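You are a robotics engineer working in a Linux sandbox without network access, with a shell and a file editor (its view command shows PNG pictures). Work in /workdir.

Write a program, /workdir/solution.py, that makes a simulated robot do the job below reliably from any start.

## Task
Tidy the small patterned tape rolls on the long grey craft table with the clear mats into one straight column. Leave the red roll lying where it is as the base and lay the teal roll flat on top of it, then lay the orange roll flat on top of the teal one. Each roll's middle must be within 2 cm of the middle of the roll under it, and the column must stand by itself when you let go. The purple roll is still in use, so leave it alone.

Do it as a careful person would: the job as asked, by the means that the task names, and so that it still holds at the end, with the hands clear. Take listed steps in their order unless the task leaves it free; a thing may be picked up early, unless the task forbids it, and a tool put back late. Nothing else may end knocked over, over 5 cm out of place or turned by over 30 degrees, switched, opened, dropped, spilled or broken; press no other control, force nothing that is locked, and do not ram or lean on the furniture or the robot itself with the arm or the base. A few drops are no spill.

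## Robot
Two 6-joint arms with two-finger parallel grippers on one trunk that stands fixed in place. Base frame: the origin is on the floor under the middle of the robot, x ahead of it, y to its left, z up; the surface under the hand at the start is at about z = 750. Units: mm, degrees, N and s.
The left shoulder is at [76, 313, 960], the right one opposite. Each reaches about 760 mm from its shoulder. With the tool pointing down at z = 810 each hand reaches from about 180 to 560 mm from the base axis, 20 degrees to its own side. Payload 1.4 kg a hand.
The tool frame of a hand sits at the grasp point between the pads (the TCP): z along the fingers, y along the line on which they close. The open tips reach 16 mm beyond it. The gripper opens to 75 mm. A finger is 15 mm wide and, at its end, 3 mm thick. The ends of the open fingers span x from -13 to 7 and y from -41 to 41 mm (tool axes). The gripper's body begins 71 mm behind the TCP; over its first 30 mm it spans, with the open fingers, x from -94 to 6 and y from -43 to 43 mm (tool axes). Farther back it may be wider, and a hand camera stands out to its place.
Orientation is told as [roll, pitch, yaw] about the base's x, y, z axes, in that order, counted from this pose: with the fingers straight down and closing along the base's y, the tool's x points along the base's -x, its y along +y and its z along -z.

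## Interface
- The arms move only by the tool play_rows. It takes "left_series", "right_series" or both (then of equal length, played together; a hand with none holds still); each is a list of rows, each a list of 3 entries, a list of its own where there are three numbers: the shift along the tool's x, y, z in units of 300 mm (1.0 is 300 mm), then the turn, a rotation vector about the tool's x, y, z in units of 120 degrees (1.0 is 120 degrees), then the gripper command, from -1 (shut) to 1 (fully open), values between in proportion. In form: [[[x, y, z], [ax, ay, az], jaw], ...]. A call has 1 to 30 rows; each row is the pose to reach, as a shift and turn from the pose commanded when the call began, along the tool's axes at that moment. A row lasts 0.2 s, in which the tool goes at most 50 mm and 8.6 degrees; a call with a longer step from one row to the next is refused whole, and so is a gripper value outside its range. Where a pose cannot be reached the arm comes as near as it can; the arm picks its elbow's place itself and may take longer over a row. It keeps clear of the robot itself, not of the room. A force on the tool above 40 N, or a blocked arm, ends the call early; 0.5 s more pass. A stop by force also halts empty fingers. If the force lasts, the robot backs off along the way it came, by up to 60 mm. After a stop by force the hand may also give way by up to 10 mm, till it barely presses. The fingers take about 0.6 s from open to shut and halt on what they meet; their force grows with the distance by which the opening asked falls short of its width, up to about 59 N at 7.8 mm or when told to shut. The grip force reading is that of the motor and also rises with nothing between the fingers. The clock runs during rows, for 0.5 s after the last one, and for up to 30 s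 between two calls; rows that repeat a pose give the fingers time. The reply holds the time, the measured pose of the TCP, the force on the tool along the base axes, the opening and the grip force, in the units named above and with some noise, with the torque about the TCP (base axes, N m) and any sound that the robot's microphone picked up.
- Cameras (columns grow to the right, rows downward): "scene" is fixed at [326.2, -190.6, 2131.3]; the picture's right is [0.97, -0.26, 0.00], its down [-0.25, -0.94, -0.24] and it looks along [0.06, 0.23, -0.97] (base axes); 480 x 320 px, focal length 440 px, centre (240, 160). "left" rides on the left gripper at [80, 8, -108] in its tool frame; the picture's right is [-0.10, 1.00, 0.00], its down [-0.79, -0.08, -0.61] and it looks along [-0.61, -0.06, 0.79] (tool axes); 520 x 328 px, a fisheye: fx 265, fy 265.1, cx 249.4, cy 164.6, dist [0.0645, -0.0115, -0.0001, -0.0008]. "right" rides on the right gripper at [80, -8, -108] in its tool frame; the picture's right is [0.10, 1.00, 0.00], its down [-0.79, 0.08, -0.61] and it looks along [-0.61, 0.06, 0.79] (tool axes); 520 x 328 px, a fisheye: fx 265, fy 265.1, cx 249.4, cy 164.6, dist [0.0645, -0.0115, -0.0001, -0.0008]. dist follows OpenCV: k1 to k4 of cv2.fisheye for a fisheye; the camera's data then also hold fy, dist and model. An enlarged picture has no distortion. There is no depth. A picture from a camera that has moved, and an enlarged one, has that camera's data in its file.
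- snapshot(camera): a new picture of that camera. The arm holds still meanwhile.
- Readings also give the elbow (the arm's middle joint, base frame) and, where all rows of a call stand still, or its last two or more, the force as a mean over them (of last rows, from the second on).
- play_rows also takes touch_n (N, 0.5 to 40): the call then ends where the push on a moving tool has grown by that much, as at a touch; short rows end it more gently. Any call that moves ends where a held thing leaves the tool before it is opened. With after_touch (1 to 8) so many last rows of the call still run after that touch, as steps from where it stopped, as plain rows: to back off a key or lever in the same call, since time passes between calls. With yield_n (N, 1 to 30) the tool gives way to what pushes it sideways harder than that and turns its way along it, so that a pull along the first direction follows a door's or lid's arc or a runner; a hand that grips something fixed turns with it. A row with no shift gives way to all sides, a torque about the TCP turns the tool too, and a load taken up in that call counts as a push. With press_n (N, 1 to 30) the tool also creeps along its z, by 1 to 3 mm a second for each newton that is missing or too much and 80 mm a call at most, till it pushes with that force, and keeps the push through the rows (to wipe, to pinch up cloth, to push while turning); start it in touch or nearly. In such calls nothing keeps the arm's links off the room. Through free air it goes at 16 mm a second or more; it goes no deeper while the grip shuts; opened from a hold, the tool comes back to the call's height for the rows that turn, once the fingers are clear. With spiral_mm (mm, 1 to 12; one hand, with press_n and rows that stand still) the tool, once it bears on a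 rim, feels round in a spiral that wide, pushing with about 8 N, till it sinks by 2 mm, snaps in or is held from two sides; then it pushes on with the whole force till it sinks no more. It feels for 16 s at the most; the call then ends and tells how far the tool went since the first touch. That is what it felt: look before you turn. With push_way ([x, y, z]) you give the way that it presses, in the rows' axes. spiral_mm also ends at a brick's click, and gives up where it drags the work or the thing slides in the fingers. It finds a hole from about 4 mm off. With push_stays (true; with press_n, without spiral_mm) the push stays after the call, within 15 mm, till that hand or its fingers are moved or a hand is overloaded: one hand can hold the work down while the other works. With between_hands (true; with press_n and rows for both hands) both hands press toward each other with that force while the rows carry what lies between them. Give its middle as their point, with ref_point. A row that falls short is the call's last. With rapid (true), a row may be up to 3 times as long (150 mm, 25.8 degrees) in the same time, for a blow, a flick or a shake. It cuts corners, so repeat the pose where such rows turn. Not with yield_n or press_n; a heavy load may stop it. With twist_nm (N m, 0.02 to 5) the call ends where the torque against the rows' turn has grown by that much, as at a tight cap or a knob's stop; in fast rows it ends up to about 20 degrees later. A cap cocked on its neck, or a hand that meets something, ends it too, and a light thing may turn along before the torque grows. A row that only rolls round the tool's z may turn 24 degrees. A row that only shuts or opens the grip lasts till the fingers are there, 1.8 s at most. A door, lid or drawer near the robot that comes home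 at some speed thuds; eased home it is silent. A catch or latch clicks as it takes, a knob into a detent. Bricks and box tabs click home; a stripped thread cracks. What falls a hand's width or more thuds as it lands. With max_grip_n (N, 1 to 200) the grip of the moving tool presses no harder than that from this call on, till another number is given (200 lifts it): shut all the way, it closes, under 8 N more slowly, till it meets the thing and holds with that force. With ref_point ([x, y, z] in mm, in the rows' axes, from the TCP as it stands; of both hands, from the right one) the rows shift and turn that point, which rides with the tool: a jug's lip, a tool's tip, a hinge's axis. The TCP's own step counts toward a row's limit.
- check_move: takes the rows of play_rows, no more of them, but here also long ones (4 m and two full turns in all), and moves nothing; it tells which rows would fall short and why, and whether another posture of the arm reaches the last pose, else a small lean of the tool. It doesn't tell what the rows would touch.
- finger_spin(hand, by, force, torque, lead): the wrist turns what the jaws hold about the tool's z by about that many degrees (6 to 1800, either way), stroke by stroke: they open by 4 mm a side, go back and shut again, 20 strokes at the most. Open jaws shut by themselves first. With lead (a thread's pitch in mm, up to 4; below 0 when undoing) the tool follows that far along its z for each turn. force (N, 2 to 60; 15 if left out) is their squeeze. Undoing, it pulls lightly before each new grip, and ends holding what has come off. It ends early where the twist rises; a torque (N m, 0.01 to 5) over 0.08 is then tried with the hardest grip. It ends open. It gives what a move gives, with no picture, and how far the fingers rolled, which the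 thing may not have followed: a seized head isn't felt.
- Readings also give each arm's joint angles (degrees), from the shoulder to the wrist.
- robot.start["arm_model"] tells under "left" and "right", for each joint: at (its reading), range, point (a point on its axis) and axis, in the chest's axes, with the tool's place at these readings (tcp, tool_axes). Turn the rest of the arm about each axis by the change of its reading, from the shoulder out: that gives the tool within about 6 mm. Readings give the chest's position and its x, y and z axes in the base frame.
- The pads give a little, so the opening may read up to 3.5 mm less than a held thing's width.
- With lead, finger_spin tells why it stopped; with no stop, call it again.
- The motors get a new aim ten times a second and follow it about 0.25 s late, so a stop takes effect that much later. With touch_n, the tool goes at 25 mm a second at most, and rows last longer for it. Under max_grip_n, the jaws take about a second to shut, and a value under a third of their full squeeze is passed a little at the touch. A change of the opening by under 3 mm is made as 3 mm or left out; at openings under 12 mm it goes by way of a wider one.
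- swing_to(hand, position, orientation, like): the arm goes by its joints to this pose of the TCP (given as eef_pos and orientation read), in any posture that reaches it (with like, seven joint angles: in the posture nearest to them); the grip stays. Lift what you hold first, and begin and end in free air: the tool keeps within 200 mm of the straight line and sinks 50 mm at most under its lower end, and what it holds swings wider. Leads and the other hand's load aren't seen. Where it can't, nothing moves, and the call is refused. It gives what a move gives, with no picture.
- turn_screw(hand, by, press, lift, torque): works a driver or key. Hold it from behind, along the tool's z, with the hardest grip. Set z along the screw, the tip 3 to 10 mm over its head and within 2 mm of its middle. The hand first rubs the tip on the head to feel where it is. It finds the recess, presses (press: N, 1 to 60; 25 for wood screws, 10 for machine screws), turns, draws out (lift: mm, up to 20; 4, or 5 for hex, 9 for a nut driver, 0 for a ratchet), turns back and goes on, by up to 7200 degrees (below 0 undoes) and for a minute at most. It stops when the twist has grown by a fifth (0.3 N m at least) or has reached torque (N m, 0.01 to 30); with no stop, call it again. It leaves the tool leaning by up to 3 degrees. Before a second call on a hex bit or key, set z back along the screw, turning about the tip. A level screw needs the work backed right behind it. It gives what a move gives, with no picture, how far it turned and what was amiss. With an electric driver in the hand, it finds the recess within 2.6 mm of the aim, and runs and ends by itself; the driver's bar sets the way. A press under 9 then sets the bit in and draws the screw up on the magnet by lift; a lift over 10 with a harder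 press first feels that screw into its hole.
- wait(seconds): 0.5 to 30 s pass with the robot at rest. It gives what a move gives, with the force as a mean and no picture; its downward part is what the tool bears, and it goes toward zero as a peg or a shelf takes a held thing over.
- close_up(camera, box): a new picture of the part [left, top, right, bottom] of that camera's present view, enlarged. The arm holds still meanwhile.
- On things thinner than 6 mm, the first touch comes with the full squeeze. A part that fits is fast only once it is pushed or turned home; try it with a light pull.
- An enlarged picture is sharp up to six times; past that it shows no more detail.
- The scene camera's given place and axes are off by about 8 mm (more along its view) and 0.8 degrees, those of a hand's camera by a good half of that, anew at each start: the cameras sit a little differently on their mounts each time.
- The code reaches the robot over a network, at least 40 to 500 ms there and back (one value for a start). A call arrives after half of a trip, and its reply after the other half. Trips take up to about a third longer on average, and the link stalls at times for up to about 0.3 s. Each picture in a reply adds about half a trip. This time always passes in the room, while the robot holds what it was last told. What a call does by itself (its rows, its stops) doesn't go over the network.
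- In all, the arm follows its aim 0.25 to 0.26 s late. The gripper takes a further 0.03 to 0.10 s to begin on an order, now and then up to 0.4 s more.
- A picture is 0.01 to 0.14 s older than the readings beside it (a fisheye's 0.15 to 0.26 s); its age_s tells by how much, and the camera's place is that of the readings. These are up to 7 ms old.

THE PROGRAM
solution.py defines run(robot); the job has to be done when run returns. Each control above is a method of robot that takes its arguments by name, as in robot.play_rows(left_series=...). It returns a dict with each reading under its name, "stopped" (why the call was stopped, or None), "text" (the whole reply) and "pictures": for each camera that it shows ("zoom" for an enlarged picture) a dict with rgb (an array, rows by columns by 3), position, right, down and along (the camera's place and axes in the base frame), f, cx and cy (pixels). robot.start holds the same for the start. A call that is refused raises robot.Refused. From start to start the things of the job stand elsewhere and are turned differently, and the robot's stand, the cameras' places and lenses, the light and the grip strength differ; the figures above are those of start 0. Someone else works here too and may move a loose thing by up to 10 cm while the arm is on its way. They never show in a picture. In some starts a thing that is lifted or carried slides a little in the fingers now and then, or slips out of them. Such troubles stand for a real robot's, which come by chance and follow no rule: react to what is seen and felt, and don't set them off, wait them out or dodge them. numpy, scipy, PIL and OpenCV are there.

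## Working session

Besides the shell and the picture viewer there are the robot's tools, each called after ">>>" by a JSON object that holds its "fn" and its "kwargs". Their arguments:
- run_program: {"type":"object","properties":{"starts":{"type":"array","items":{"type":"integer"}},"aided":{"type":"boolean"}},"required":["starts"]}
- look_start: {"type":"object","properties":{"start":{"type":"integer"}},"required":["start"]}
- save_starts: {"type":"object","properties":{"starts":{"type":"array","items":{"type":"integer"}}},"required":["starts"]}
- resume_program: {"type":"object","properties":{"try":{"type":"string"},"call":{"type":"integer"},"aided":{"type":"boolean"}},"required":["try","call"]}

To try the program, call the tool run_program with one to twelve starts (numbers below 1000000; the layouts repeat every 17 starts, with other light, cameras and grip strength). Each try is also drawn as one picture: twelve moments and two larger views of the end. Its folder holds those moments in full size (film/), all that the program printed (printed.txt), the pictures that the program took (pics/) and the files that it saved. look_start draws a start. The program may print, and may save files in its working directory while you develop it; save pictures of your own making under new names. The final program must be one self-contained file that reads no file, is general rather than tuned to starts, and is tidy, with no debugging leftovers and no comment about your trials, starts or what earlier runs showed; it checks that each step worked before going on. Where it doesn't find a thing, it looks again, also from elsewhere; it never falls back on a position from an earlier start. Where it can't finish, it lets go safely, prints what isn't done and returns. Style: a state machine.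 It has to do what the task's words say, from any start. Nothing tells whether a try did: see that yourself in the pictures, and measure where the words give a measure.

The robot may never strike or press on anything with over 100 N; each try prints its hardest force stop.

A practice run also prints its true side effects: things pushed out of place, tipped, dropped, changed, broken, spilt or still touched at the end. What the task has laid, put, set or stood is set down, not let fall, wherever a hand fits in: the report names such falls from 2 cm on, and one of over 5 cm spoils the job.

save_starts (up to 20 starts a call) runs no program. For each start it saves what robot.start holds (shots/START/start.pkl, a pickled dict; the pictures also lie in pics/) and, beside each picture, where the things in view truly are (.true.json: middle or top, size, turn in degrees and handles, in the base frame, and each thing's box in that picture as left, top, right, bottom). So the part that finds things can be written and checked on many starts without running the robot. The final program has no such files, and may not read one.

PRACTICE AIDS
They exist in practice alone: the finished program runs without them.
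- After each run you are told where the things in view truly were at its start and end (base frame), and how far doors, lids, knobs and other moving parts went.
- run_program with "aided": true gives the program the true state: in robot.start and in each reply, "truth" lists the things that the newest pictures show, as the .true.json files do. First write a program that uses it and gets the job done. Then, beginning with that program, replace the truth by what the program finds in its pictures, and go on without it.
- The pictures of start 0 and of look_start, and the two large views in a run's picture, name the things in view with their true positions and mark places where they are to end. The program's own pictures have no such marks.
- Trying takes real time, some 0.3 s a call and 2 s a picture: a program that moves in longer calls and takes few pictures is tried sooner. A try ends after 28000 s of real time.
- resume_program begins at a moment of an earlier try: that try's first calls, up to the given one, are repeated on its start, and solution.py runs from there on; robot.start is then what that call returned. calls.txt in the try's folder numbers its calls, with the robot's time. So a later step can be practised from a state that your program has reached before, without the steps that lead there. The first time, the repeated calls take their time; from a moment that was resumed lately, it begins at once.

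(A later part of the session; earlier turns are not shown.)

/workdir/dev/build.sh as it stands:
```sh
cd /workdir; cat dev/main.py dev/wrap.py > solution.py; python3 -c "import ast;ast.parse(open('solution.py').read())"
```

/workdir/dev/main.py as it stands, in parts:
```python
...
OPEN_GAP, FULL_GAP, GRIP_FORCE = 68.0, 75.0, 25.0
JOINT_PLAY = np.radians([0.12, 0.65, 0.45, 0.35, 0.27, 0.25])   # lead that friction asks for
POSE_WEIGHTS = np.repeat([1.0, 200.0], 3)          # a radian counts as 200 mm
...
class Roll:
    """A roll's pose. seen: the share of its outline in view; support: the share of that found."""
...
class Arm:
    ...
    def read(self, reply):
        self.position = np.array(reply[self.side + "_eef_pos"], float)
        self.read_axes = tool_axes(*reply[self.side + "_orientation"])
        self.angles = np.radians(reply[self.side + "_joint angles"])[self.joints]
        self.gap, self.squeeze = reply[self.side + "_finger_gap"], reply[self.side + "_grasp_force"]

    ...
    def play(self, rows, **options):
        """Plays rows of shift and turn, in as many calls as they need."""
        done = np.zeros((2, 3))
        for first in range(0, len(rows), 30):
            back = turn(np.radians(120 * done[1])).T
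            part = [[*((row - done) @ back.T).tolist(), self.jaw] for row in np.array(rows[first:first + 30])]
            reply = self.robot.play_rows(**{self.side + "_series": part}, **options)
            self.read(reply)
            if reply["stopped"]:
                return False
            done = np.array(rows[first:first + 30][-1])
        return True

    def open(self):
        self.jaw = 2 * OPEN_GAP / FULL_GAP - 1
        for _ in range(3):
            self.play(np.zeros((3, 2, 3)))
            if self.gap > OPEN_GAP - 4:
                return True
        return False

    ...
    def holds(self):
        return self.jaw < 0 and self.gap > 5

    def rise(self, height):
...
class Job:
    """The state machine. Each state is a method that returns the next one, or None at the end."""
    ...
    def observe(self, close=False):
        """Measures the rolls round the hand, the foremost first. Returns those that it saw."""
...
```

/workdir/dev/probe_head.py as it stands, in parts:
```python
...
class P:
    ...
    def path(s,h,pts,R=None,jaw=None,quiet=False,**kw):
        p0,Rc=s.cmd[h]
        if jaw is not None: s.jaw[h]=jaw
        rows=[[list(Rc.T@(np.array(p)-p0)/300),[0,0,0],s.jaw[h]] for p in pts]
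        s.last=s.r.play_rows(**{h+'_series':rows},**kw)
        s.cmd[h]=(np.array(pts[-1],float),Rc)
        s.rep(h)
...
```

```bash
cd /workdir && python3 dev/stats.py runs/012_start*; grep -v "mount" runs/012_start29/dev.txt | cut -c1-300 | sed -n '/TAKE call 4/,/DESCEND/p'; echo; grep -v "mount" runs/012_start24/dev.txt | cut -c1-300 | sed -n '/TAKE call 1/,/SURVEY/p';  echo; grep -v "mount" runs/012_start17/dev.txt | cut -c1-300 | sed -n '/TAKE call 4/,/SURVEY/p'
```

```text
012_start17 target 0.88 held 0.87 base 0.56 slides [] jumps [(21, 'purple', 30)] zerr -9 12 waits 0 lean [20, 30, 35]
012_start18 target 0.89 held 0.86 base 0.61 slides [] jumps [(10, 'red', 30)] zerr -5 6 waits 0 lean [20, 25, 30]
012_start19 target 0.86 held 0.75 base 0.59 slides [] jumps [] zerr -7 10 waits 1 lean [40, 45]
012_start20 target 0.86 held 0.88 base 0.53 slides [] jumps [] zerr -7 9 waits 0 lean [25, 30]
012_start21 target 0.86 held 0.83 base 0.58 slides [] jumps [(21, 'purple', 33)] zerr -8 9 waits 0 lean [20]
012_start22 target 0.80 held 0.84 base 0.57 slides [] jumps [] zerr -8 8 waits 0 lean [20, 25]
012_start23 target 0.88 held 0.86 base 0.64 slides [] jumps [(21, 'purple', 37)] zerr -7 7 waits 0 lean [20, 25]
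012_start24 target 0.84 held 0.77 base 0.49 slides [(23, 7.1, 3), (50, 2.3, 2)] jumps [] zerr -10 7 waits 0 lean [20]
012_start25 target 0.84 held 0.82 base 0.62 slides [] jumps [] zerr -7 8 waits 1 lean [35, 40]
012_start27 target 0.83 held 0.81 base 0.61 slides [] jumps [] zerr -4 4 waits 0 lean [20]
012_start28 target 0.89 held 0.88 base 0.57 slides [(52, 2.3, 1)] jumps [(10, 'purple', 50), (10, 'red', 36), (10, 'teal', 38), (23, 'orange', 36)] zerr -6 5 waits 0 lean [20, 30, 35]
012_start29 target 0.86 held 0.85 base 0.53 slides [] jumps [] zerr -12 6 waits 0 lean [20, 25]
TAKE call 45 t 60.8
   look 47 skew [-0.5 -3.   0.1] red [493.8  56.  755. ] t0.0 s0.82 v0.13 | orange [480.7 -10.8 755.3] t0.3 s0.93 v0.85 | teal [496.6  53.9 769.9] t0.1 s0.82 v0.52 HELD [ 3.8  0.5 12.3] [-18.8   1.5 -54.1]
      true [[493.0, 47.0, 774.0], [490.0, 50.0, 759.0], [476.0, -17.0, 759.0], [613.0, -37.0, 759.0]]
CARRY call 47 t 63.8
   !! 48 stopped in row 5 (left hand): the held thing left the tool; the commanded pose is now the measured one []
   move l [479.7 -10.8 822.3] by [ 0.   0.  54.2] err [ 0.9 -1.  -4. ] [-0.   0.1  0.1] gap 18.3 0.0
   move l [466.6   1.  820.8] by [-14.   12.8   2.5] err [ -4.1   1.2 -12.2] [ 0.7  1.2 -0.1] gap 0.0 17.9
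   plan orange -> teal left 20 -67
LOST call 49 t 69.2
   move l [462.5   2.2 853.6] by [ 0.  0. 45.] err [ 0.  -0.1  0.9] [0.4 0.  0.3] gap 0.0 18.2
SURVEY call 50 t 70.9
   move l [290. 450. 930.] by [-172.5  447.9   75.5] err [-2.2 -1.2 -9.1] [-1.  -0.3 -0.3] gap 0.0 18.6
   rolls {'red': array([493.8,  56. , 755. ]), 'teal': array([496.6,  53.9, 769.9]), 'purple': array([623.4, -33.9, 752. ]), 'orange': array([480.4,   3.6, 759.5])}
PLAN call 53 t 75.9
   plan orange -> teal right 25 46
APPROACH call 53 t 75.9
   move r [460.8 -16.7 842.3] by [169.6 434.9 -88.2] err [-3.6  0.4  1.6] [-0.4  0.2 -0.6] gap 67.9 0.1
   look 56 skew [-0.3 -1.   0.1] red [492.5  56.  752.5] t1.1 s0.92 v0.18 | teal [496.   52.7 767.4] t0.9 s0.86 v1.00 | purple [629.2 -25.  750.6] t1.2 s0.83 v1.00 | orange [472.3   1.5 753.9] t0.0 s0.97 v1.00 
      true [[493.0, 47.0, 774.0], [490.0, 50.0, 759.0], [468.0, 0.0, 759.0], [613.0, -37.0, 759.0]]
   plan orange -> teal right 25 46
DESCEND call 56 t 83.2

TAKE call 16 t 19.7
   look 18 skew [-0.1  0.7  0. ] teal [409.9 119.5 759.1] t0.1 s0.89 v0.82 HELD [ 1.6 -0.3 11.9] [-18.9   0.5 -54.1]
      true [[409.0, 122.0, 759.0], [490.0, -50.0, 759.0], [412.0, -74.0, 759.0], [691.0, 67.0, 759.0]]
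CARRY call 18 t 22.6
   move l [407.9 120.7 806.3] by [ 0.   0.  35.4] err [ 2.7 -1.1  1.7] [-0.2 -0.4 -0. ] gap 42.8 25.6
   move l [516.4   6.4 806.7] by [ 105.8 -113.2   -1.3] err [0.7 1.9 2.5] [ 0.1 -0.3  0.4] gap 42.8 24.9
   look 21 skew [ 0.1  0.5 -0. ] red [488.8 -56.1 761.1] t0.0 s0.87 v1.00 | orange [408.8 -78.6 760. ] t0.9 s1.00 v1.00 | teal [513.7  11.5 796.7] t3.8 s0.90 v0.82 | purple [702.2  54.  758.6] t0.8 s0.91 v1.00 HELD [ 8.6  0.2 10.2] [-15.8  -0.6 -55.1]
      true [[513.0, 16.0, 794.0], [490.0, -50.0, 759.0], [412.0, -74.0, 759.0], [691.0, 67.0, 759.0]]
   plan teal -> red left 20 -28
SET_ASIDE call 21 t 27.0
   move l [448.3  26.2 809.1] by [-68.8  17.9  -0.1] err [-0.7  0.2 -3.8] [ 0.5  0.6 -0.2] gap 42.8 24.7
   look 23 skew [-0.2  0.9  0.1] red [489.2 -58.6 760.4] t0.5 s0.95 v0.29 | orange [409.2 -80.9 760.5] t0.0 s0.98 v1.00 | teal [444.   28.9 793. ] t3.0 s0.92 v0.82 HELD [ 8.2 -0.1 10.2] [-15.7  -0.3 -55.1]
      true [[444.0, 34.0, 790.0], [490.0, -50.0, 759.0], [412.0, -74.0, 759.0], [691.0, 67.0, 759.0]]
   move l [447.6  26.4 788.6] by [  0.    0.  -16.6] err [0.4 0.  2.1] [-0.2 -0.1 -0. ] gap 42.7 25.0
   move l [448.   26.4 781.4] by [ 0.   0.  -9.4] err [0.1 0.1 0.8] [-0.1 -0.1  0.1] gap 42.7 24.6
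   move l [448.1  26.5 774.1] by [ 0.  0. -8.] err [ 0.1 -0.1  0.9] [-0.1 -0.1  0. ] gap 42.7 25.1
   move l [448.2  26.4 767. ] by [ 0.  0. -8.] err [ 0.  -0.4  6.9] [-0.1 -0.1 -0.1] gap 42.7 24.2
   look 28 skew [-0.2  0.9  0.1] red [489.2 -58.3 760.4] t0.0 s0.58 v0.29 | orange [408.8 -79.4 760.6] t0.2 s0.92 v0.40 | teal [445.   28.3 761.8] t2.5 s0.91 v0.83 HELD [ 7.7 -0.  10.1] [-16.6   0.1 -54.9]
      true [[445.0, 33.0, 760.0], [490.0, -50.0, 759.0], [412.0, -74.0, 759.0], [691.0, 67.0, 759.0]]
RELEASE call 28 t 35.2
   move l [448.4  26.2 814.7] by [ 0.  0. 40.] err [ 0.4 -0.6 -9.7] [ 0.2  0.2 -0.1] gap 67.8 0.1
   move l [448.8  25.6 814.7] by [0.  0.  9.7] err [-0.4  0.8 -0.7] [0.1 0.2 0. ] gap 67.8 0.1
INSPECT call 31 t 40.6
   look 32 skew [-0.5  0.7  0.2] red [489.  -57.1 761.9] t0.4 s0.77 v0.62 | orange [409.4 -78.4 761.2] t0.4 s0.97 v0.55 | teal [446.4  28.2 760.8] t0.0 s0.88 v1.00 
      true [[445.0, 33.0, 759.0], [490.0, -50.0, 759.0], [412.0, -74.0, 759.0], [691.0, 67.0, 759.0]]
SURVEY call 32 t 40.6

TAKE call 41 t 52.6
   look 43 skew [ 1.5  3.2 -1.1] orange [ 436.2 -203.2  766.4] t0.2 s0.89 v0.83 HELD [ 1.3 -0.2 12.2] [-28.7   0.8 -49.6]
      true [[539.0, 50.0, 774.0], [540.0, 50.0, 759.0], [436.0, -209.0, 759.0], [750.0, 175.0, 759.0]]
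CARRY call 43 t 55.3
   move r [ 431.4 -204.4  820.9] by [ 0.   0.  43.3] err [ 1.2 -0.4  0.2] [0. 0. 0.] gap 48.3 21.9
   move r [571.9  -6.5 820.1] by [139.3 198.3  -1. ] err [ 3.1 -0.6  6.1] [-0.2 -0.7 -0.4] gap 48.3 22.0
   look 46 skew [ 1.   4.5 -0.7] red [540.7  68.4 768.7] t1.5 s0.75 v0.30 | orange [579.3  -4.1 814.3] t0.6 s0.99 v0.81 | teal [540.7  68.9 783.8] t0.0 s0.85 v1.00 HELD [ 1.2 -0.2 12.9] [-28.5   0.7 -49.7]
      true [[539.0, 50.0, 774.0], [540.0, 50.0, 759.0], [581.0, -18.0, 804.0], [750.0, 175.0, 759.0]]
   plan orange -> teal right 30 38
CENTRE call 46 t 60.8
   move r [536.5  65.9 830.6] by [-38.5  73.    4.4] err [-1.9 -1.7  0.4] [0.  0.4 0.2] gap 48.3 21.9
   look 48 skew [ 1.   4.5 -0.7] red [535.7  66.8 770.9] t0.0 s0.49 v0.28 | orange [538.9  67.3 819.5] t0.6 s0.91 v0.83 | teal [535.8  67.  785.8] t0.1 s0.76 v0.65 HELD [ 0.9 -0.2 12.6] [-28.3   0.9 -49.8]
      true [[539.0, 50.0, 774.0], [540.0, 50.0, 759.0], [542.0, 51.0, 807.0], [750.0, 175.0, 759.0]]
   move r [531.5  63.9 821.3] by [-3.1 -0.3 -9.7] err [-2.2 -0.3 -6.1] [-0.6  0.4 -0.2] gap 48.3 22.3
   look 50 skew [ 1.   4.5 -0.7] red [536.9  68.  771.2] t0.0 s0.65 v0.28 | orange [533.3  66.2 803.3] t1.7 s0.95 v0.83 | teal [537.2  67.2 786. ] t0.0 s0.65 v0.30 HELD [ 1.5 -0.4 12.7] [-28.6   0.8 -49.6]
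      true [[539.0, 50.0, 774.0], [540.0, 50.0, 759.0], [537.0, 50.0, 790.0], [750.0, 175.0, 759.0]]
   move r [533.   64.3 821.7] by [3.7 0.7 6.5] err [-0.8  0.8 -1.4] [0.  0.3 0.3] gap 48.3 22.1
   look 52 skew [ 1.   4.5 -0.7] red [538.5  64.1 771. ] t0.0 s0.47 v0.29 | orange [536.2  68.1 809. ] t0.3 s0.94 v0.83 | teal [538.6  64.5 786. ] t0.1 s0.70 v0.46 HELD [ 1.3 -0.2 12.3] [-28.3   0.7 -49.8]
      true [[539.0, 50.0, 774.0], [540.0, 50.0, 759.0], [538.0, 55.0, 795.0], [750.0, 175.0, 759.0]]
   move r [534.6  61.5 821.2] by [ 2.4 -3.6  0.9] err [-2.1  0.1 -0.5] [-0.2  0.1 -0.1] gap 48.3 22.3
   look 54 skew [ 1.   4.5 -0.7] red [539.1  64.3 770.7] t0.0 s0.50 v0.29 | orange [536.6  64.7 809. ] t0.1 s0.95 v0.83 | teal [539.3  64.5 785.7] t0.1 s0.65 v0.35 HELD [ 1.3 -0.3 12.7] [-28.4   0.9 -49.8]
      true [[539.0, 50.0, 774.0], [540.0, 50.0, 759.0], [538.0, 51.0, 795.0], [750.0, 175.0, 759.0]]
TOUCH_DOWN call 54 t 69.5
   move r [535.2  61.4 810.9] by [ 2.7 -0.2 -9.8] err [ 4.6  2.1 12.3] [ 0.8 -1.3 -0.1] gap 48.3 22.3
   look 56 skew [ 1.   4.5 -0.7] red [537.2  63.9 771. ] t0.0 s0.51 v0.28 | orange [544.4  66.8 811.5] t1.3 s0.89 v0.83 | teal [537.2  64.1 785.9] t0.1 s0.77 v0.61 HELD [ 1.2 -0.3 12.9] [-28.4   0.9 -49.8]
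      true [[539.0, 50.0, 774.0], [540.0, 50.0, 759.0], [547.0, 54.0, 799.0], [750.0, 175.0, 759.0]]
CARRY call 56 t 71.5
   move r [539.8  63.5 832.6] by [0.  0.  9.4] err [-1.6 -1.8 -8.6] [-0.6  0.5  0.1] gap 48.3 22.4
   move r [538.2  61.7 832.6] by [0.  0.  8.6] err [ 0.  -0.3 -1.7] [-0.1  0.1  0. ] gap 48.3 22.6
   move r [569.4  13.4 831.8] by [ 31.2 -48.    0.9] err [0.9 1.7 8. ] [ 0.6 -0.6  0. ] gap 48.3 22.6
   look 60 skew [ 1.2  3.9 -0.9] red [541.8  65.3 769.7] t0.6 s0.74 v0.27 | orange [575.7  19.  827.6] t2.0 s0.99 v0.81 | teal [541.6  65.5 784.7] t0.0 s0.86 v1.00 HELD [ 0.6 -0.4 13.9] [-27.9   0.7 -50. ]
      true [[539.0, 50.0, 774.0], [540.0, 50.0, 759.0], [575.0, 7.0, 816.0], [750.0, 175.0, 759.0]]
   plan orange -> teal right 30 37
CENTRE call 60 t 76.1
   move r [536.1  61.6 831.9] by [-34.2  46.5  -7.9] err [ 0.9 -3.7 -8.3] [-0.5  0.9 -0.2] gap 48.3 22.5
   look 62 skew [ 1.2  3.9 -0.9] red [537.6  66.1 771.8] t0.0 s0.50 v0.31 | orange [541.   60.9 812.1] t0.4 s0.90 v0.83 | teal [537.   66.9 786.9] t0.0 s0.73 v0.51 HELD [ 1.5 -0.2 12.5] [-28.4   1.  -49.8]
      true [[539.0, 50.0, 774.0], [540.0, 50.0, 759.0], [544.0, 45.0, 798.0], [750.0, 175.0, 759.0]]
   move r [533.   63.9 833.5] by [-4.   6.   9.9] err [-1.5  1.4 -0.3] [ 0.1 -0.   0.2] gap 48.3 22.9
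   look 64 skew [ 1.2  3.9 -0.9] red [536.5  66.2 771.8] t0.0 s0.49 v0.28 | orange [535.6  68.3 821.5] t0.6 s0.93 v0.83 | teal [536.2  66.5 786.8] t0.1 s0.79 v0.65 HELD [ 1.5 -0.3 12.6] [-28.3   0.9 -49.8]
      true [[539.0, 50.0, 774.0], [540.0, 50.0, 759.0], [539.0, 53.0, 807.0], [750.0, 175.0, 759.0]]
   move r [532.1  63.6 822.5] by [  0.6  -1.7 -10.7] err [2.2 2.  4.4] [ 0.5 -0.5 -0. ] gap 48.3 22.5
   look 66 skew [ 1.2  3.9 -0.9] red [537.2  65.4 770.4] t0.0 s0.51 v0.28 | orange [538.4  68.8 815.4] t1.3 s0.92 v0.83 | teal [536.9  65.7 785.4] t0.1 s0.78 v0.62 HELD [ 1.4 -0.2 12.6] [-28.3   0.9 -49.8]
      true [[539.0, 50.0, 774.0], [540.0, 50.0, 759.0], [541.0, 54.0, 803.0], [750.0, 175.0, 759.0]]
TOUCH_DOWN call 66 t 82.4
   move r [532.8  62.4 810.4] by [ -1.5  -3.2 -16.5] err [0.4 2.  2.5] [ 0.2 -0.2 -0. ] gap 48.3 21.3
   look 68 skew [ 1.2  3.9 -0.9] red [537.1  65.3 770.9] t0.0 s0.59 v0.35 | orange [537.5  67.8 801.9] t0.6 s0.95 v0.83 | teal [540.3  67.2 785.7] t0.1 s0.56 v0.31 HELD [ 1.  -0.1 12.3] [-29.9   0.6 -48.9]
      true [[542.0, 52.0, 774.0], [540.0, 50.0, 759.0], [540.0, 53.0, 789.0], [750.0, 175.0, 759.0]]
RELEASE call 68 t 84.4
   move r [532.7  63.5 851.7] by [ 0.  0. 40.] err [-1.2 -1.4 -4.6] [-0.4  0.5  0.1] gap 68.3 0.1
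INSPECT call 70 t 88.1
   look 71 skew [ 1.8  3.5 -1.2] red [538.3  63.6 772.9] t0.8 s0.45 v0.32 | orange [538.2  67.5 802.9] t0.0 s0.95 v1.00 | teal [540.4  66.  787.9] t0.8 s0.61 v0.32 
      true [[542.0, 52.0, 774.0], [540.0, 50.0, 759.0], [540.0, 54.0, 789.0], [750.0, 175.0, 759.0]]
SURVEY call 71 t 88.1
```

View /workdir/runs/012_start29/film.png

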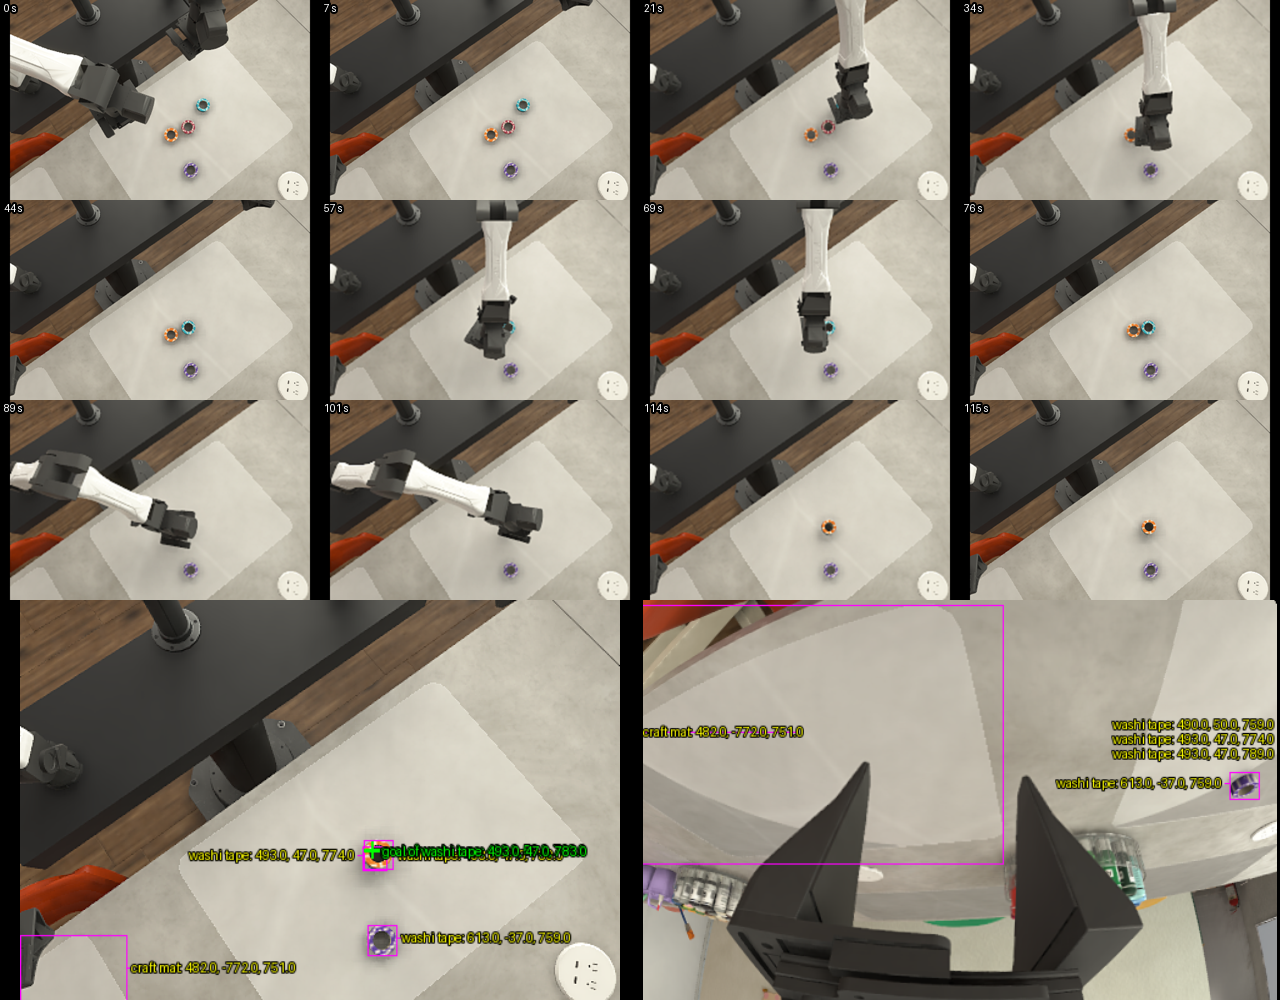

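```bash
cd /workdir && python3 dev/fric2.py runs/012_start1[789] runs/012_start2[0-8] runs/011_start* | awk '{print}' | cut -c1-140 && python3 - <<'EOF'
import pickle,numpy as np
np.set_printoptions(linewidth=200,suppress=True,precision=2)
D=pickle.load(open('/tmp/D.pkl','rb'))
for r,side,seq in D:
    if r.endswith('start17') and side=='right':
        for a,b in zip(seq,seq[1:]):
            print(b[3], 'dcmd',b[0][-1]-a[0][-1],'dmeas',b[1]-a[1],'cmd-meas',b[0][-1]-b[1])
EOF
```

```text
runs/012_start17 left 15 play [0.34 0.66 0.34 0.26 0.28 0.42] res [0.08 0.12 0.25 0.27 0.11 0.13]
runs/012_start17 right 24 play [0.24 0.78 0.62 0.48 0.3  0.24] res [0.09 0.25 0.3  0.2  0.16 0.12]
runs/012_start18 left 31 play [0.14 0.88 0.22 0.22 0.22 0.26] res [0.09 0.24 0.36 0.29 0.2  0.14]
runs/012_start19 left 17 play [0.12 0.7  0.16 0.22 0.3  0.4 ] res [0.1  0.28 0.61 0.31 0.09 0.12]
runs/012_start19 right 15 play [0.18 0.94 0.38 0.58 0.12 0.18] res [0.11 0.19 0.35 0.29 0.09 0.11]
runs/012_start20 left 16 play [0.2  0.86 0.48 0.38 0.24 0.22] res [0.06 0.24 0.3  0.29 0.13 0.11]
runs/012_start20 right 18 play [0.2  0.84 0.58 0.48 0.24 0.28] res [0.08 0.23 0.26 0.28 0.09 0.1 ]
runs/012_start21 left 17 play [0.26 0.8  0.28 0.24 0.32 0.22] res [0.07 0.24 0.22 0.23 0.06 0.11]
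runs/012_start21 right 17 play [0.28 0.86 0.26 0.14 0.24 0.18] res [0.08 0.22 0.35 0.28 0.09 0.14]
runs/012_start22 left 31 play [0.1  0.84 0.4  0.28 0.22 0.22] res [0.1  0.28 0.44 0.34 0.17 0.14]
runs/012_start23 right 34 play [0.22 0.82 0.42 0.34 0.22 0.24] res [0.12 0.27 0.33 0.29 0.12 0.11]
runs/012_start24 left 18 play [0.2  0.92 0.46 0.48 0.2  0.26] res [0.13 0.36 0.31 0.4  0.15 0.11]
runs/012_start24 right 31 play [0.16 0.82 0.36 0.3  0.16 0.28] res [0.1  0.3  0.31 0.23 0.14 0.11]
runs/012_start25 left 31 play [0.18 0.78 0.34 0.28 0.2  0.28] res [0.1  0.37 0.42 0.31 0.12 0.14]
runs/012_start27 right 31 play [0.22 0.84 0.34 0.22 0.42 0.2 ] res [0.12 0.18 0.27 0.22 0.17 0.14]
runs/012_start28 left 31 play [0.32 0.76 0.56 0.34 0.3  0.34] res [0.08 0.32 0.53 0.38 0.12 0.13]
runs/011_start10 left 16 play [0.18 0.7  0.28 0.26 0.24 0.26] res [0.07 0.21 0.26 0.27 0.1  0.11]
runs/011_start10 right 16 play [0.24 0.84 0.38 0.3  0.24 0.2 ] res [0.08 0.27 0.39 0.32 0.13 0.19]
runs/011_start11 left 31 play [0.3  0.82 0.4  0.34 0.22 0.24] res [0.11 0.25 0.38 0.3  0.16 0.15]
runs/011_start13 left 17 play [0.1  0.9  0.32 0.3  0.52 0.14] res [0.16 0.31 0.28 0.25 0.17 0.19]
runs/011_start13 right 15 play [0.14 0.82 0.2  0.24 0.36 0.26] res [0.1  0.27 0.35 0.36 0.11 0.13]
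runs/011_start14 right 32 play [0.12 0.88 0.34 0.3  0.46 0.2 ] res [0.1  0.28 0.31 0.26 0.14 0.1 ]
runs/011_start15 left 15 play [0.12 0.7  0.34 0.28 0.3  0.26] res [0.13 0.22 0.31 0.25 0.13 0.2 ]
runs/011_start15 right 16 play [0.16 0.78 0.52 0.52 0.2  0.3 ] res [0.09 0.31 0.46 0.35 0.15 0.15]
runs/011_start16 left 34 play [0.26 0.86 0.46 0.42 0.22 0.38] res [0.09 0.35 0.54 0.43 0.15 0.16]
runs/011_start26 left 29 play [0.1  0.76 0.42 0.36 0.22 0.22] res [0.07 0.36 0.38 0.26 0.09 0.13]
runs/011_start47 right 31 play [0.18 0.86 0.22 0.16 0.28 0.28] res [0.13 0.29 0.36 0.33 0.13 0.15]
runs/011_start55 left 17 play [0.12 0.84 0.36 0.28 0.26 0.24] res [0.08 0.24 0.29 0.26 0.11 0.14]
runs/011_start55 right 15 play [0.14 0.82 0.26 0.1  0.24 0.18] res [0.07 0.21 0.46 0.39 0.12 0.13]
runs/011_start7 right 31 play [0.12 0.96 0.3  0.3  0.06 0.24] res [0.1  0.3  0.46 0.32 0.24 0.14]
runs/011_start8 left 16 play [0.16 0.8  0.38 0.34 0.26 0.24] res [0.1  0.29 0.23 0.21 0.09 0.13]
runs/011_start8 right 15 play [0.2  0.88 0.38 0.32 0.52 0.3 ] res [0.07 0.19 0.24 0.25 0.15 0.12]
runs/011_start9 left 29 play [0.12 0.68 0.38 0.26 0.26 0.22] res [0.1  0.3  0.36 0.3  0.14 0.13]
[ 291.5 -449.6  929.9] dcmd [0. 0. 0. 0. 0. 0.] dmeas [-0.02  0.09 -0.   -0.09  0.02  0.07] cmd-meas [-0.45  0.29 -0.03 -0.21 -0.48 -0.45]
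[ 386.8 -214.   841.9] dcmd [ 49.07  11.37  15.7  -43.18   6.35  17.28] dmeas [ 48.43  11.25  16.09 -42.92   5.7   16.83] cmd-meas [ 0.19  0.4  -0.42 -0.46  0.18  0.  ]
[ 437.  -203.5  824.7] dcmd [ -2.06  13.43 -12.33   1.47  -3.35  -0.29] dmeas [ -1.43  13.21 -12.32   0.61  -2.55  -0.35] cmd-meas [-0.44  0.62 -0.43  0.4  -0.62  0.07]
[ 431.8 -205.5  802. ] dcmd [ 0.01  2.79  3.66 -6.25  0.   -0.16] dmeas [-0.23  2.82  2.75 -5.27 -0.26  0.06] cmd-meas [-0.2   0.59  0.48 -0.58 -0.36 -0.14]
[ 432.5 -203.8  778.7] dcmd [ 0.32  4.3   1.03 -5.34  0.26  0.4 ] dmeas [ 0.23  4.35  0.95 -5.3   0.01  0.02] cmd-meas [-0.1   0.55  0.56 -0.62 -0.11  0.24]
[ 431.4 -204.4  777.6] dcmd [0. 0. 0. 0. 0. 0.] dmeas [-0.09  0.02  0.36 -0.39 -0.1   0.01] cmd-meas [-0.01  0.52  0.2  -0.24 -0.01  0.23]
[ 432.6 -204.8  821.1] dcmd [-0.02 -8.6  -3.72 10.82 -0.01 -0.02] dmeas [-0.11 -7.32 -2.93 10.26 -0.06 -0.1 ] cmd-meas [ 0.08 -0.76 -0.58  0.33  0.04  0.31]
[575.   -7.1 826.2] dcmd [ 15.38  43.78 -73.57  31.31  -3.22  -5.4 ] dmeas [ 15.35  42.19 -73.5   30.95  -2.67  -4.8 ] cmd-meas [ 0.1   0.83 -0.65  0.69 -0.51 -0.29]
[534.6  64.2 831. ] dcmd [ 8.73  1.82 -4.54  2.28  5.33  7.81] dmeas [ 8.59  1.61 -4.23  2.51  4.45  7.18] cmd-meas [ 0.24  1.05 -0.95  0.46  0.38  0.34]
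[529.3  63.6 815.2] dcmd [ 0.17 -1.76  4.03 -3.36  0.1   0.14] dmeas [ 0.37  0.15  3.07 -2.51  0.47  0.33] cmd-meas [ 0.04 -0.87 -0.   -0.4   0.01  0.14]
[532.2  65.1 820.3] dcmd [-0.62 -1.29  1.64 -2.01 -1.89 -2.72] dmeas [-0.35 -0.96  1.25 -1.73 -1.67 -2.32] cmd-meas [-0.23 -1.19  0.38 -0.67 -0.2  -0.25]
[532.5  61.6 820.7] dcmd [-0.46 -0.13  0.04  0.74 -0.27 -0.38] dmeas [-0.29 -0.4   0.6   0.01 -0.06 -0.24] cmd-meas [-0.4  -0.92 -0.17  0.06 -0.41 -0.39]
[539.8  63.5 823.2] dcmd [-0.18  2.67 -1.29 -1.61 -0.1  -0.14] dmeas [-0.27  0.4  -0.74 -1.15 -0.05 -0.22] cmd-meas [-0.31  1.35 -0.72 -0.4  -0.46 -0.31]
[538.2  61.7 824. ] dcmd [-0.01 -1.86 -1.09  2.35 -0.01 -0.  ] dmeas [-0.01  0.12 -0.75  1.44  0.08 -0.17] cmd-meas [-0.31 -0.62 -1.06  0.51 -0.55 -0.14]
[538.2  61.4 830.9] dcmd [-0.01 -0.51 -1.    1.51 -0.   -0.  ] dmeas [-0.03 -0.32 -1.02  1.44 -0.01 -0.02] cmd-meas [-0.29 -0.81 -1.04  0.58 -0.54 -0.12]
[570.3  15.1 839.8] dcmd [-6.07  1.29 -1.56  1.71 -3.42 -4.57] dmeas [-6.03 -0.36 -1.23  1.53 -3.5  -4.47] cmd-meas [-0.33  0.84 -1.38  0.75 -0.45 -0.22]
[537.   57.9 823.6] dcmd [ 6.34 -1.44  4.46 -3.73  4.    5.54] dmeas [ 5.72  0.44  2.54 -2.35  3.23  4.95] cmd-meas [ 0.3  -1.04  0.54 -0.63  0.32  0.37]
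[531.5  65.3 833.2] dcmd [ 0.77 -0.55 -2.32  2.53  0.44  0.63] dmeas [ 0.94 -0.65 -0.91  1.43  0.37  0.69] cmd-meas [ 0.13 -0.94 -0.88  0.47  0.39  0.3 ]
[534.3  65.6 826.9] dcmd [-0.43  1.82  2.37 -2.69 -0.65 -0.65] dmeas [-0.17  0.3   1.16 -2.16 -0.13 -0.07] cmd-meas [-0.13  0.58  0.33 -0.06 -0.14 -0.28]
[533.2  64.4 812.9] dcmd [-0.18 -0.    3.81 -3.8  -0.1  -0.14] dmeas [-0.05  0.05  3.28 -3.63 -0.07  0.04] cmd-meas [-0.25  0.54  0.86 -0.23 -0.17 -0.46]
[532.7  63.5 811.7] dcmd [0. 0. 0. 0. 0. 0.] dmeas [-0.03 -0.08  0.38 -0.18 -0.05 -0.35] cmd-meas [-0.23  0.61  0.48 -0.05 -0.13 -0.11]
[531.5  62.1 847.1] dcmd [-0.   -3.18 -6.51  8.19 -0.    0.  ] dmeas [-0.06 -1.92 -4.74  7.26 -0.1  -0.12] cmd-meas [-0.17 -0.64 -1.3   0.88 -0.04  0.02]
[ 288.9 -449.4  923. ] dcmd [-73.31 -66.07  74.65   5.67  -7.55 -17.43] dmeas [-73.35 -67.12  74.02   6.05  -7.38 -17.27] cmd-meas [-0.13  0.4  -0.67  0.5  -0.2  -0.15]
```

```bash
cd /workdir && python3 - <<'EOF'
import pickle,numpy as np
import matplotlib; matplotlib.use('Agg'); import matplotlib.pyplot as plt
D=pickle.load(open('/tmp/D.pkl','rb'))
R=[]
for r,side,seq in D:
    for a,b in zip(seq,seq[1:]):
        if len(b[0])==3 and abs(b[0][-1]-a[0][-1]).max()<1e-3: continue
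        reach=np.hypot(b[3][0]-60,abs(b[3][1]-(300 if side=='left' else -300)))
        if b[3][2]<780 or len(b[0])>9: continue
        R.append(np.r_[reach,b[1]-a[1],b[0][-1]-b[1],a[0][-1]-a[1]])
R=np.array(R); f,ax=plt.subplots(2,3,figsize=(16,9))
for j in range(6):
    s=ax.flat[j].scatter(np.clip(R[:,1+j],-6,6),R[:,7+j],c=R[:,0],s=9,cmap='jet'); ax.flat[j].grid(); ax.flat[j].set_title(f'joint {j}: lead after vs. measured motion')
plt.colorbar(s); plt.tight_layout(); plt.savefig('/tmp/p.png',dpi=80)
EOF
```

```text
Traceback (most recent call last):
  File "<stdin>", line 2, in <module>
ModuleNotFoundError: No module named 'matplotlib'
```

View /tmp/p.png

```text
The path /tmp/p.png does not exist. Please provide a valid path.
```

```bash
cd /workdir && cat > dev/plotlead.py <<'EOF'
import pickle,numpy as np,cv2
D=pickle.load(open('/tmp/D.pkl','rb'))
R=[]
for r,side,seq in D:
    for a,b in zip(seq,seq[1:]):
        if len(b[0])==3 and abs(b[0][-1]-a[0][-1]).max()<1e-3: continue
        reach=np.hypot(b[3][0]-60,abs(b[3][1]-(300 if side=='left' else -300)))
        if b[3][2]<780 or len(b[0])>9: continue
        R.append(np.r_[reach,b[1]-a[1],b[0][-1]-b[1],a[0][-1]-a[1]])
R=np.array(R); im=np.full((800,1500,3),255,np.uint8)
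for j in range(6):
    ox,oy=250+500*(j%3),200+400*(j//3)
    for k in range(-6,7): cv2.line(im,(ox+k*38,oy-180),(ox+k*38,oy+180),(0,0,0) if k==0 else (225,225,225))
    for k in np.arange(-1.5,1.6,.5): cv2.line(im,(ox-230,int(oy-k*110)),(ox+230,int(oy-k*110)),(0,0,0) if k==0 else (225,225,225))
    for r in R:
        c=cv2.applyColorMap(np.uint8([[np.clip((r[0]-380)/260,0,1)*255]]),cv2.COLORMAP_JET)[0,0].tolist()
        cv2.circle(im,(int(ox+38*np.clip(r[1+j],-6,6)),int(oy-110*np.clip(r[7+j],-1.7,1.7))),2,c,-1)
    cv2.putText(im,f'j{j} lead (0.5/div) vs motion (1/div)',(ox-230,oy-183),0,.5,(0,0,0))
cv2.imwrite('/tmp/p.png',im)
EOF
python3 dev/plotlead.py
```

```text
(no output)
```

View /tmp/p.png

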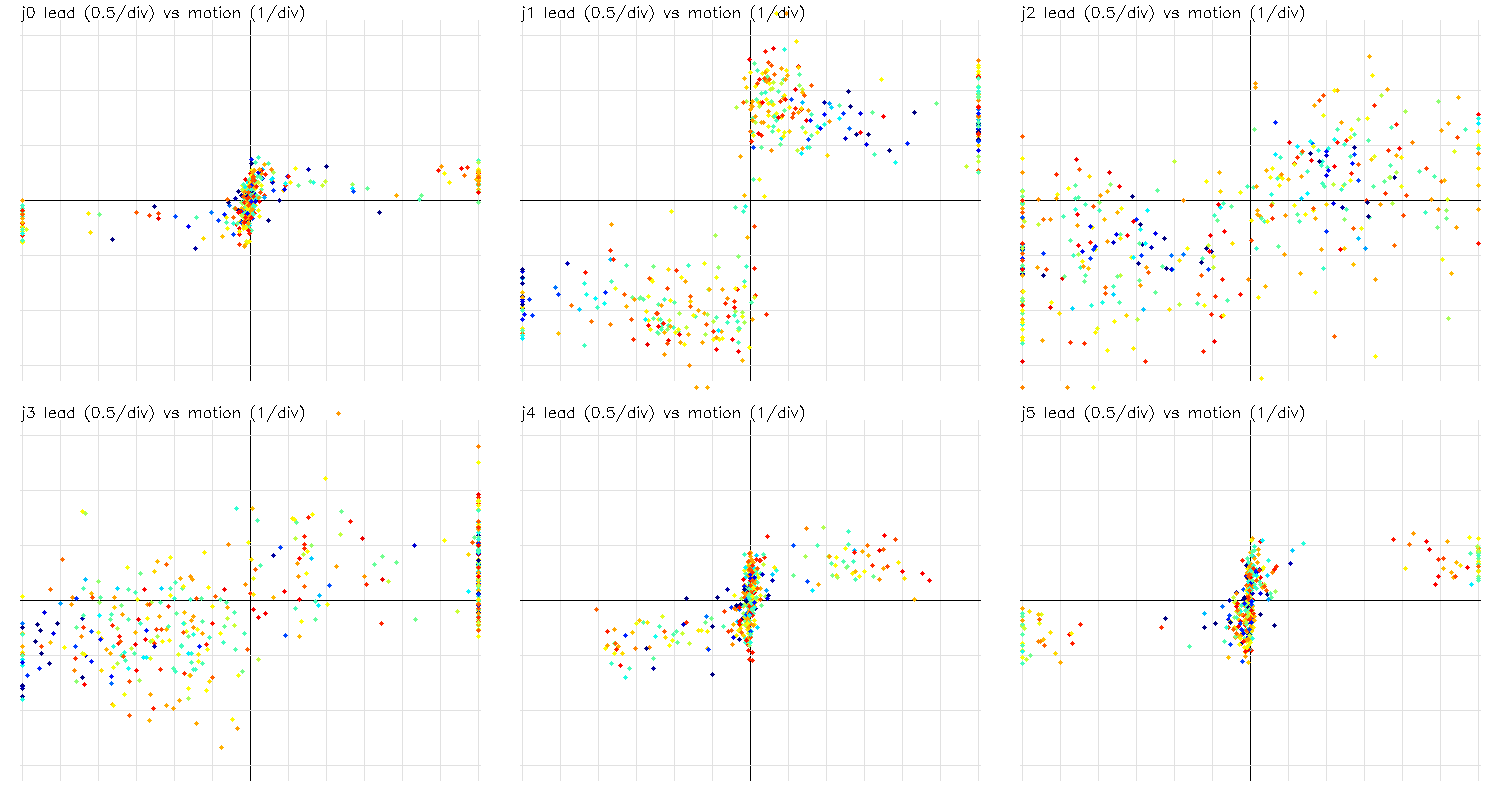

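```bash
cd /workdir && python3 - <<'EOF'
s=open('dev/main.py').read()
s=s.replace("[0.12, 0.65, 0.45, 0.35, 0.27, 0.25]","[0.16, 0.83, 0.38, 0.3, 0.27, 0.25]")
s=s.replace("        return self.jaw < 0 and self.gap > 5\n","        return self.jaw < 0 and self.gap > 5 and self.squeeze > 0.3 * GRIP_FORCE\n")
s=s.replace('''            if reply["stopped"]:
                return False''','''            if reply["stopped"]:
                self.lead = np.zeros(6)
                return False''')
open('dev/main.py','w').write(s)
EOF
cat > dev/replay.py <<'EOF'
"""Replays logged looks, optionally degraded, and compares with what the run found."""
import sys; sys.path.insert(0,'dev')
import main; from main import *
import pickle, glob, copy, collections
from multiprocessing import Pool
np.set_printoptions(linewidth=220,suppress=True,precision=1)
cv2.setNumThreads(1)
def degrade(rgb,mode,rng):
    if mode=='none': return rgb
    x=rgb.astype(np.float32); mat=np.median(x[:len(x)//3].reshape(-1,3),0)
    if mode.startswith('over'): x=x*float(mode[4:])/mat.mean()
    if mode=='warm': x=x/mat*[310,280,240]
    if mode=='cold': x=x/mat*[250,285,320]
    if mode=='dark': x=x*75/mat.mean()+rng.normal(0,4,x.shape)
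    if mode=='blur': x=cv2.GaussianBlur(x,(0,0),1.5)+rng.normal(0,4,x.shape)
    if mode=='pale': g=x.mean(2,keepdims=True); x=g+0.55*(x-g)
    return np.clip(x,0,255).astype(np.uint8)
class Fake:
    def __init__(s,st): s.start=st
    def snapshot(s,**k): return s.rep
    close_up=snapshot
    def wait(s,**k): return s.last
def R(t): return t and Roll(*t)
def looks(r):
    st,log=pickle.load(open(f'{r}/log.pkl','rb')); O=pickle.load(open(f'{r}/obs.pkl','rb'))
    for o in O:
        f=Fake(st); j=Job(f); a=j.arm=j.arms[o['side']=='right']
        f.last=[rep for k,kw,rep in log[:o['n']] if 'left_eef_pos' in rep][-1]; a.read(f.last)
        a.skew,a.mounts,a.jaw=o['skew'].copy(),list(o['mounts']),o['jaw']
        j.rolls={c:R(t) for c,t in o['rolls'].items()}; j.held,j.grip,j.colour,j.base=R(o['held']),R(o['grip']),o['colour'],o['base']
        k,kw,rep=log[o['n']-1]; f.rep=copy.deepcopy(rep)
        yield o,j,f,k=='close_up'
def one(args):
    r,mode=args; rng=np.random.default_rng(0); out=[]
    for o,j,f,close in looks(r):
        p=list(f.rep['pictures'].values())[0]; p['rgb']=degrade(p['rgb'],mode,rng)
        seen=j.observe(close)
        need=[('held' if o['held'] else 'target',o['colour'])]
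        if o['base'] and o['state'] in ('carry','centre','touch_down','inspect'): need.append(('base',o['base']))
        if o['base']=='teal' and o['state'] in('carry','inspect'): need.append(('under','red'))
        for role,c in need:
            if c not in o['seen']: continue
            d=j.rolls[c].middle-o['after'][c][0] if c in seen else None
            out.append((role,r[5:],o['n'],o['state'],c,d,j.rolls[c].support if c in seen else 0))
    return out
if __name__=='__main__':
    modes=sys.argv[1].split(','); runs=sys.argv[2:]
    with Pool(2) as P:
        for mode in modes:
            res=sum(P.map(one,[(r,mode) for r in runs]),[])
            print('==',mode)
            for role in ('target','held','base','under'):
                rs=[x for x in res if x[0]==role]; ok=[x for x in rs if x[5] is not None]; e=np.array([np.linalg.norm(x[5]) for x in ok])
                print('  %-6s %d/%d err med %.1f p95 %.1f max %.1f  support p5 %.2f'%(role,len(ok),len(rs),np.median(e),np.percentile(e,95),e.max(),np.percentile([x[6] for x in ok],5)),
                      'missed',dict(collections.Counter((x[3],x[4]) for x in rs if x[5] is None)),'bad',[(x[1][4:],x[2],x[4],round(float(np.linalg.norm(x[5])))) for x in ok if np.linalg.norm(x[5])>4.5][:6])
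EOF
time OMP_NUM_THREADS=1 OPENBLAS_NUM_THREADS=1 python3 dev/replay.py none,over300,over380,warm,cold,dark,blur,pale runs/011_start{7,8,9,10,11,14} runs/012_start{19,20,22,24}
```

```text
== none
  target 106/106 err med 0.0 p95 0.0 max 0.0  support p5 0.83 missed {} bad []
  held   117/117 err med 0.0 p95 0.0 max 0.0  support p5 0.79 missed {} bad []
  base   114/114 err med 0.0 p95 0.0 max 0.0  support p5 0.54 missed {} bad []
  under  20/20 err med 0.0 p95 0.0 max 0.0  support p5 0.58 missed {} bad []
== over300
  target 106/106 err med 0.5 p95 3.2 max 4.5  support p5 0.61 missed {} bad [('start20', 36, 'orange', 5)]
  held   117/117 err med 0.2 p95 0.8 max 1.6  support p5 0.69 missed {} bad []
  base   114/114 err med 0.3 p95 0.9 max 2.8  support p5 0.56 missed {} bad []
  under  20/20 err med 0.9 p95 1.6 max 1.8  support p5 0.54 missed {} bad []
== over380
  target 81/106 err med 0.5 p95 5.0 max 6.6  support p5 0.45 missed {('approach', 'orange'): 8, ('inspect', 'orange'): 7, ('approach', 'teal'): 4, ('descend', 'orange'): 6} bad [('start7', 10, 'teal', 5), ('start10', 10, 'teal', 5), ('start14', 40, 'orange', 6), ('start22', 10, 'teal', 6), ('start24', 37, 'teal', 7)]
  held   115/117 err med 0.4 p95 2.4 max 4.7  support p5 0.58 missed {('take', 'orange'): 1, ('centre', 'orange'): 1} bad [('start10', 48, 'orange', 5)]
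  base   105/114 err med 0.5 p95 1.6 max 3.2  support p5 0.51 missed {('inspect', 'teal'): 7, ('carry', 'red'): 2} bad []
  under  13/20 err med 1.1 p95 2.4 max 2.4  support p5 0.61 missed {('inspect', 'red'): 7} bad []
== warm
  target 101/106 err med 0.5 p95 2.2 max 6.1  support p5 0.55 missed {('approach', 'orange'): 5} bad [('start7', 10, 'teal', 5), ('start7', 36, 'orange', 6)]
  held   104/117 err med 0.6 p95 1.9 max 3.5  support p5 0.53 missed {('carry', 'teal'): 4, ('centre', 'teal'): 7, ('touch_down', 'teal'): 1, ('take', 'teal'): 1} bad []
  base   109/114 err med 0.5 p95 2.1 max 3.9  support p5 0.43 missed {('centre', 'teal'): 1, ('inspect', 'teal'): 2, ('touch_down', 'teal'): 2} bad []
  under  18/20 err med 1.0 p95 1.9 max 2.3  support p5 0.54 missed {('inspect', 'red'): 2} bad []
== cold
  target 106/106 err med 0.5 p95 3.6 max 11.5  support p5 0.63 missed {} bad [('start8', 10, 'teal', 11), ('start19', 10, 'teal', 11)]
  held   117/117 err med 0.5 p95 1.8 max 2.4  support p5 0.67 missed {} bad []
  base   96/114 err med 0.4 p95 2.2 max 3.9  support p5 0.41 missed {('carry', 'red'): 9, ('touch_down', 'red'): 3, ('centre', 'red'): 5, ('inspect', 'red'): 1} bad []
  under  17/20 err med 1.5 p95 2.1 max 2.4  support p5 0.44 missed {('inspect', 'red'): 3} bad []
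== dark
  target 106/106 err med 0.3 p95 1.9 max 4.7  support p5 0.79 missed {} bad [('start8', 10, 'teal', 5)]
  held   117/117 err med 0.3 p95 1.2 max 2.3  support p5 0.73 missed {} bad []
  base   114/114 err med 0.4 p95 1.1 max 2.3  support p5 0.51 missed {} bad []
  under  20/20 err med 0.6 p95 1.4 max 2.0  support p5 0.51 missed {} bad []
== blur
  target 106/106 err med 0.5 p95 2.3 max 5.2  support p5 0.84 missed {} bad [('start8', 10, 'teal', 5), ('start19', 10, 'teal', 5)]
  held   117/117 err med 0.3 p95 1.3 max 11.8  support p5 0.78 missed {} bad [('start19', 52, 'orange', 12)]
  base   114/114 err med 0.5 p95 1.9 max 4.2  support p5 0.55 missed {} bad []
  under  20/20 err med 0.8 p95 2.2 max 3.7  support p5 0.57 missed {} bad []
== pale
  target 106/106 err med 0.0 p95 0.2 max 0.3  support p5 0.77 missed {} bad []
  held   117/117 err med 0.0 p95 0.1 max 1.2  support p5 0.72 missed {} bad []
  base   114/114 err med 0.0 p95 0.3 max 0.6  support p5 0.52 missed {} bad []
  under  20/20 err med 0.1 p95 0.2 max 0.3  support p5 0.55 missed {} bad []
real	5m28.039s
user	8m43.242s
sys	0m5.655s
```

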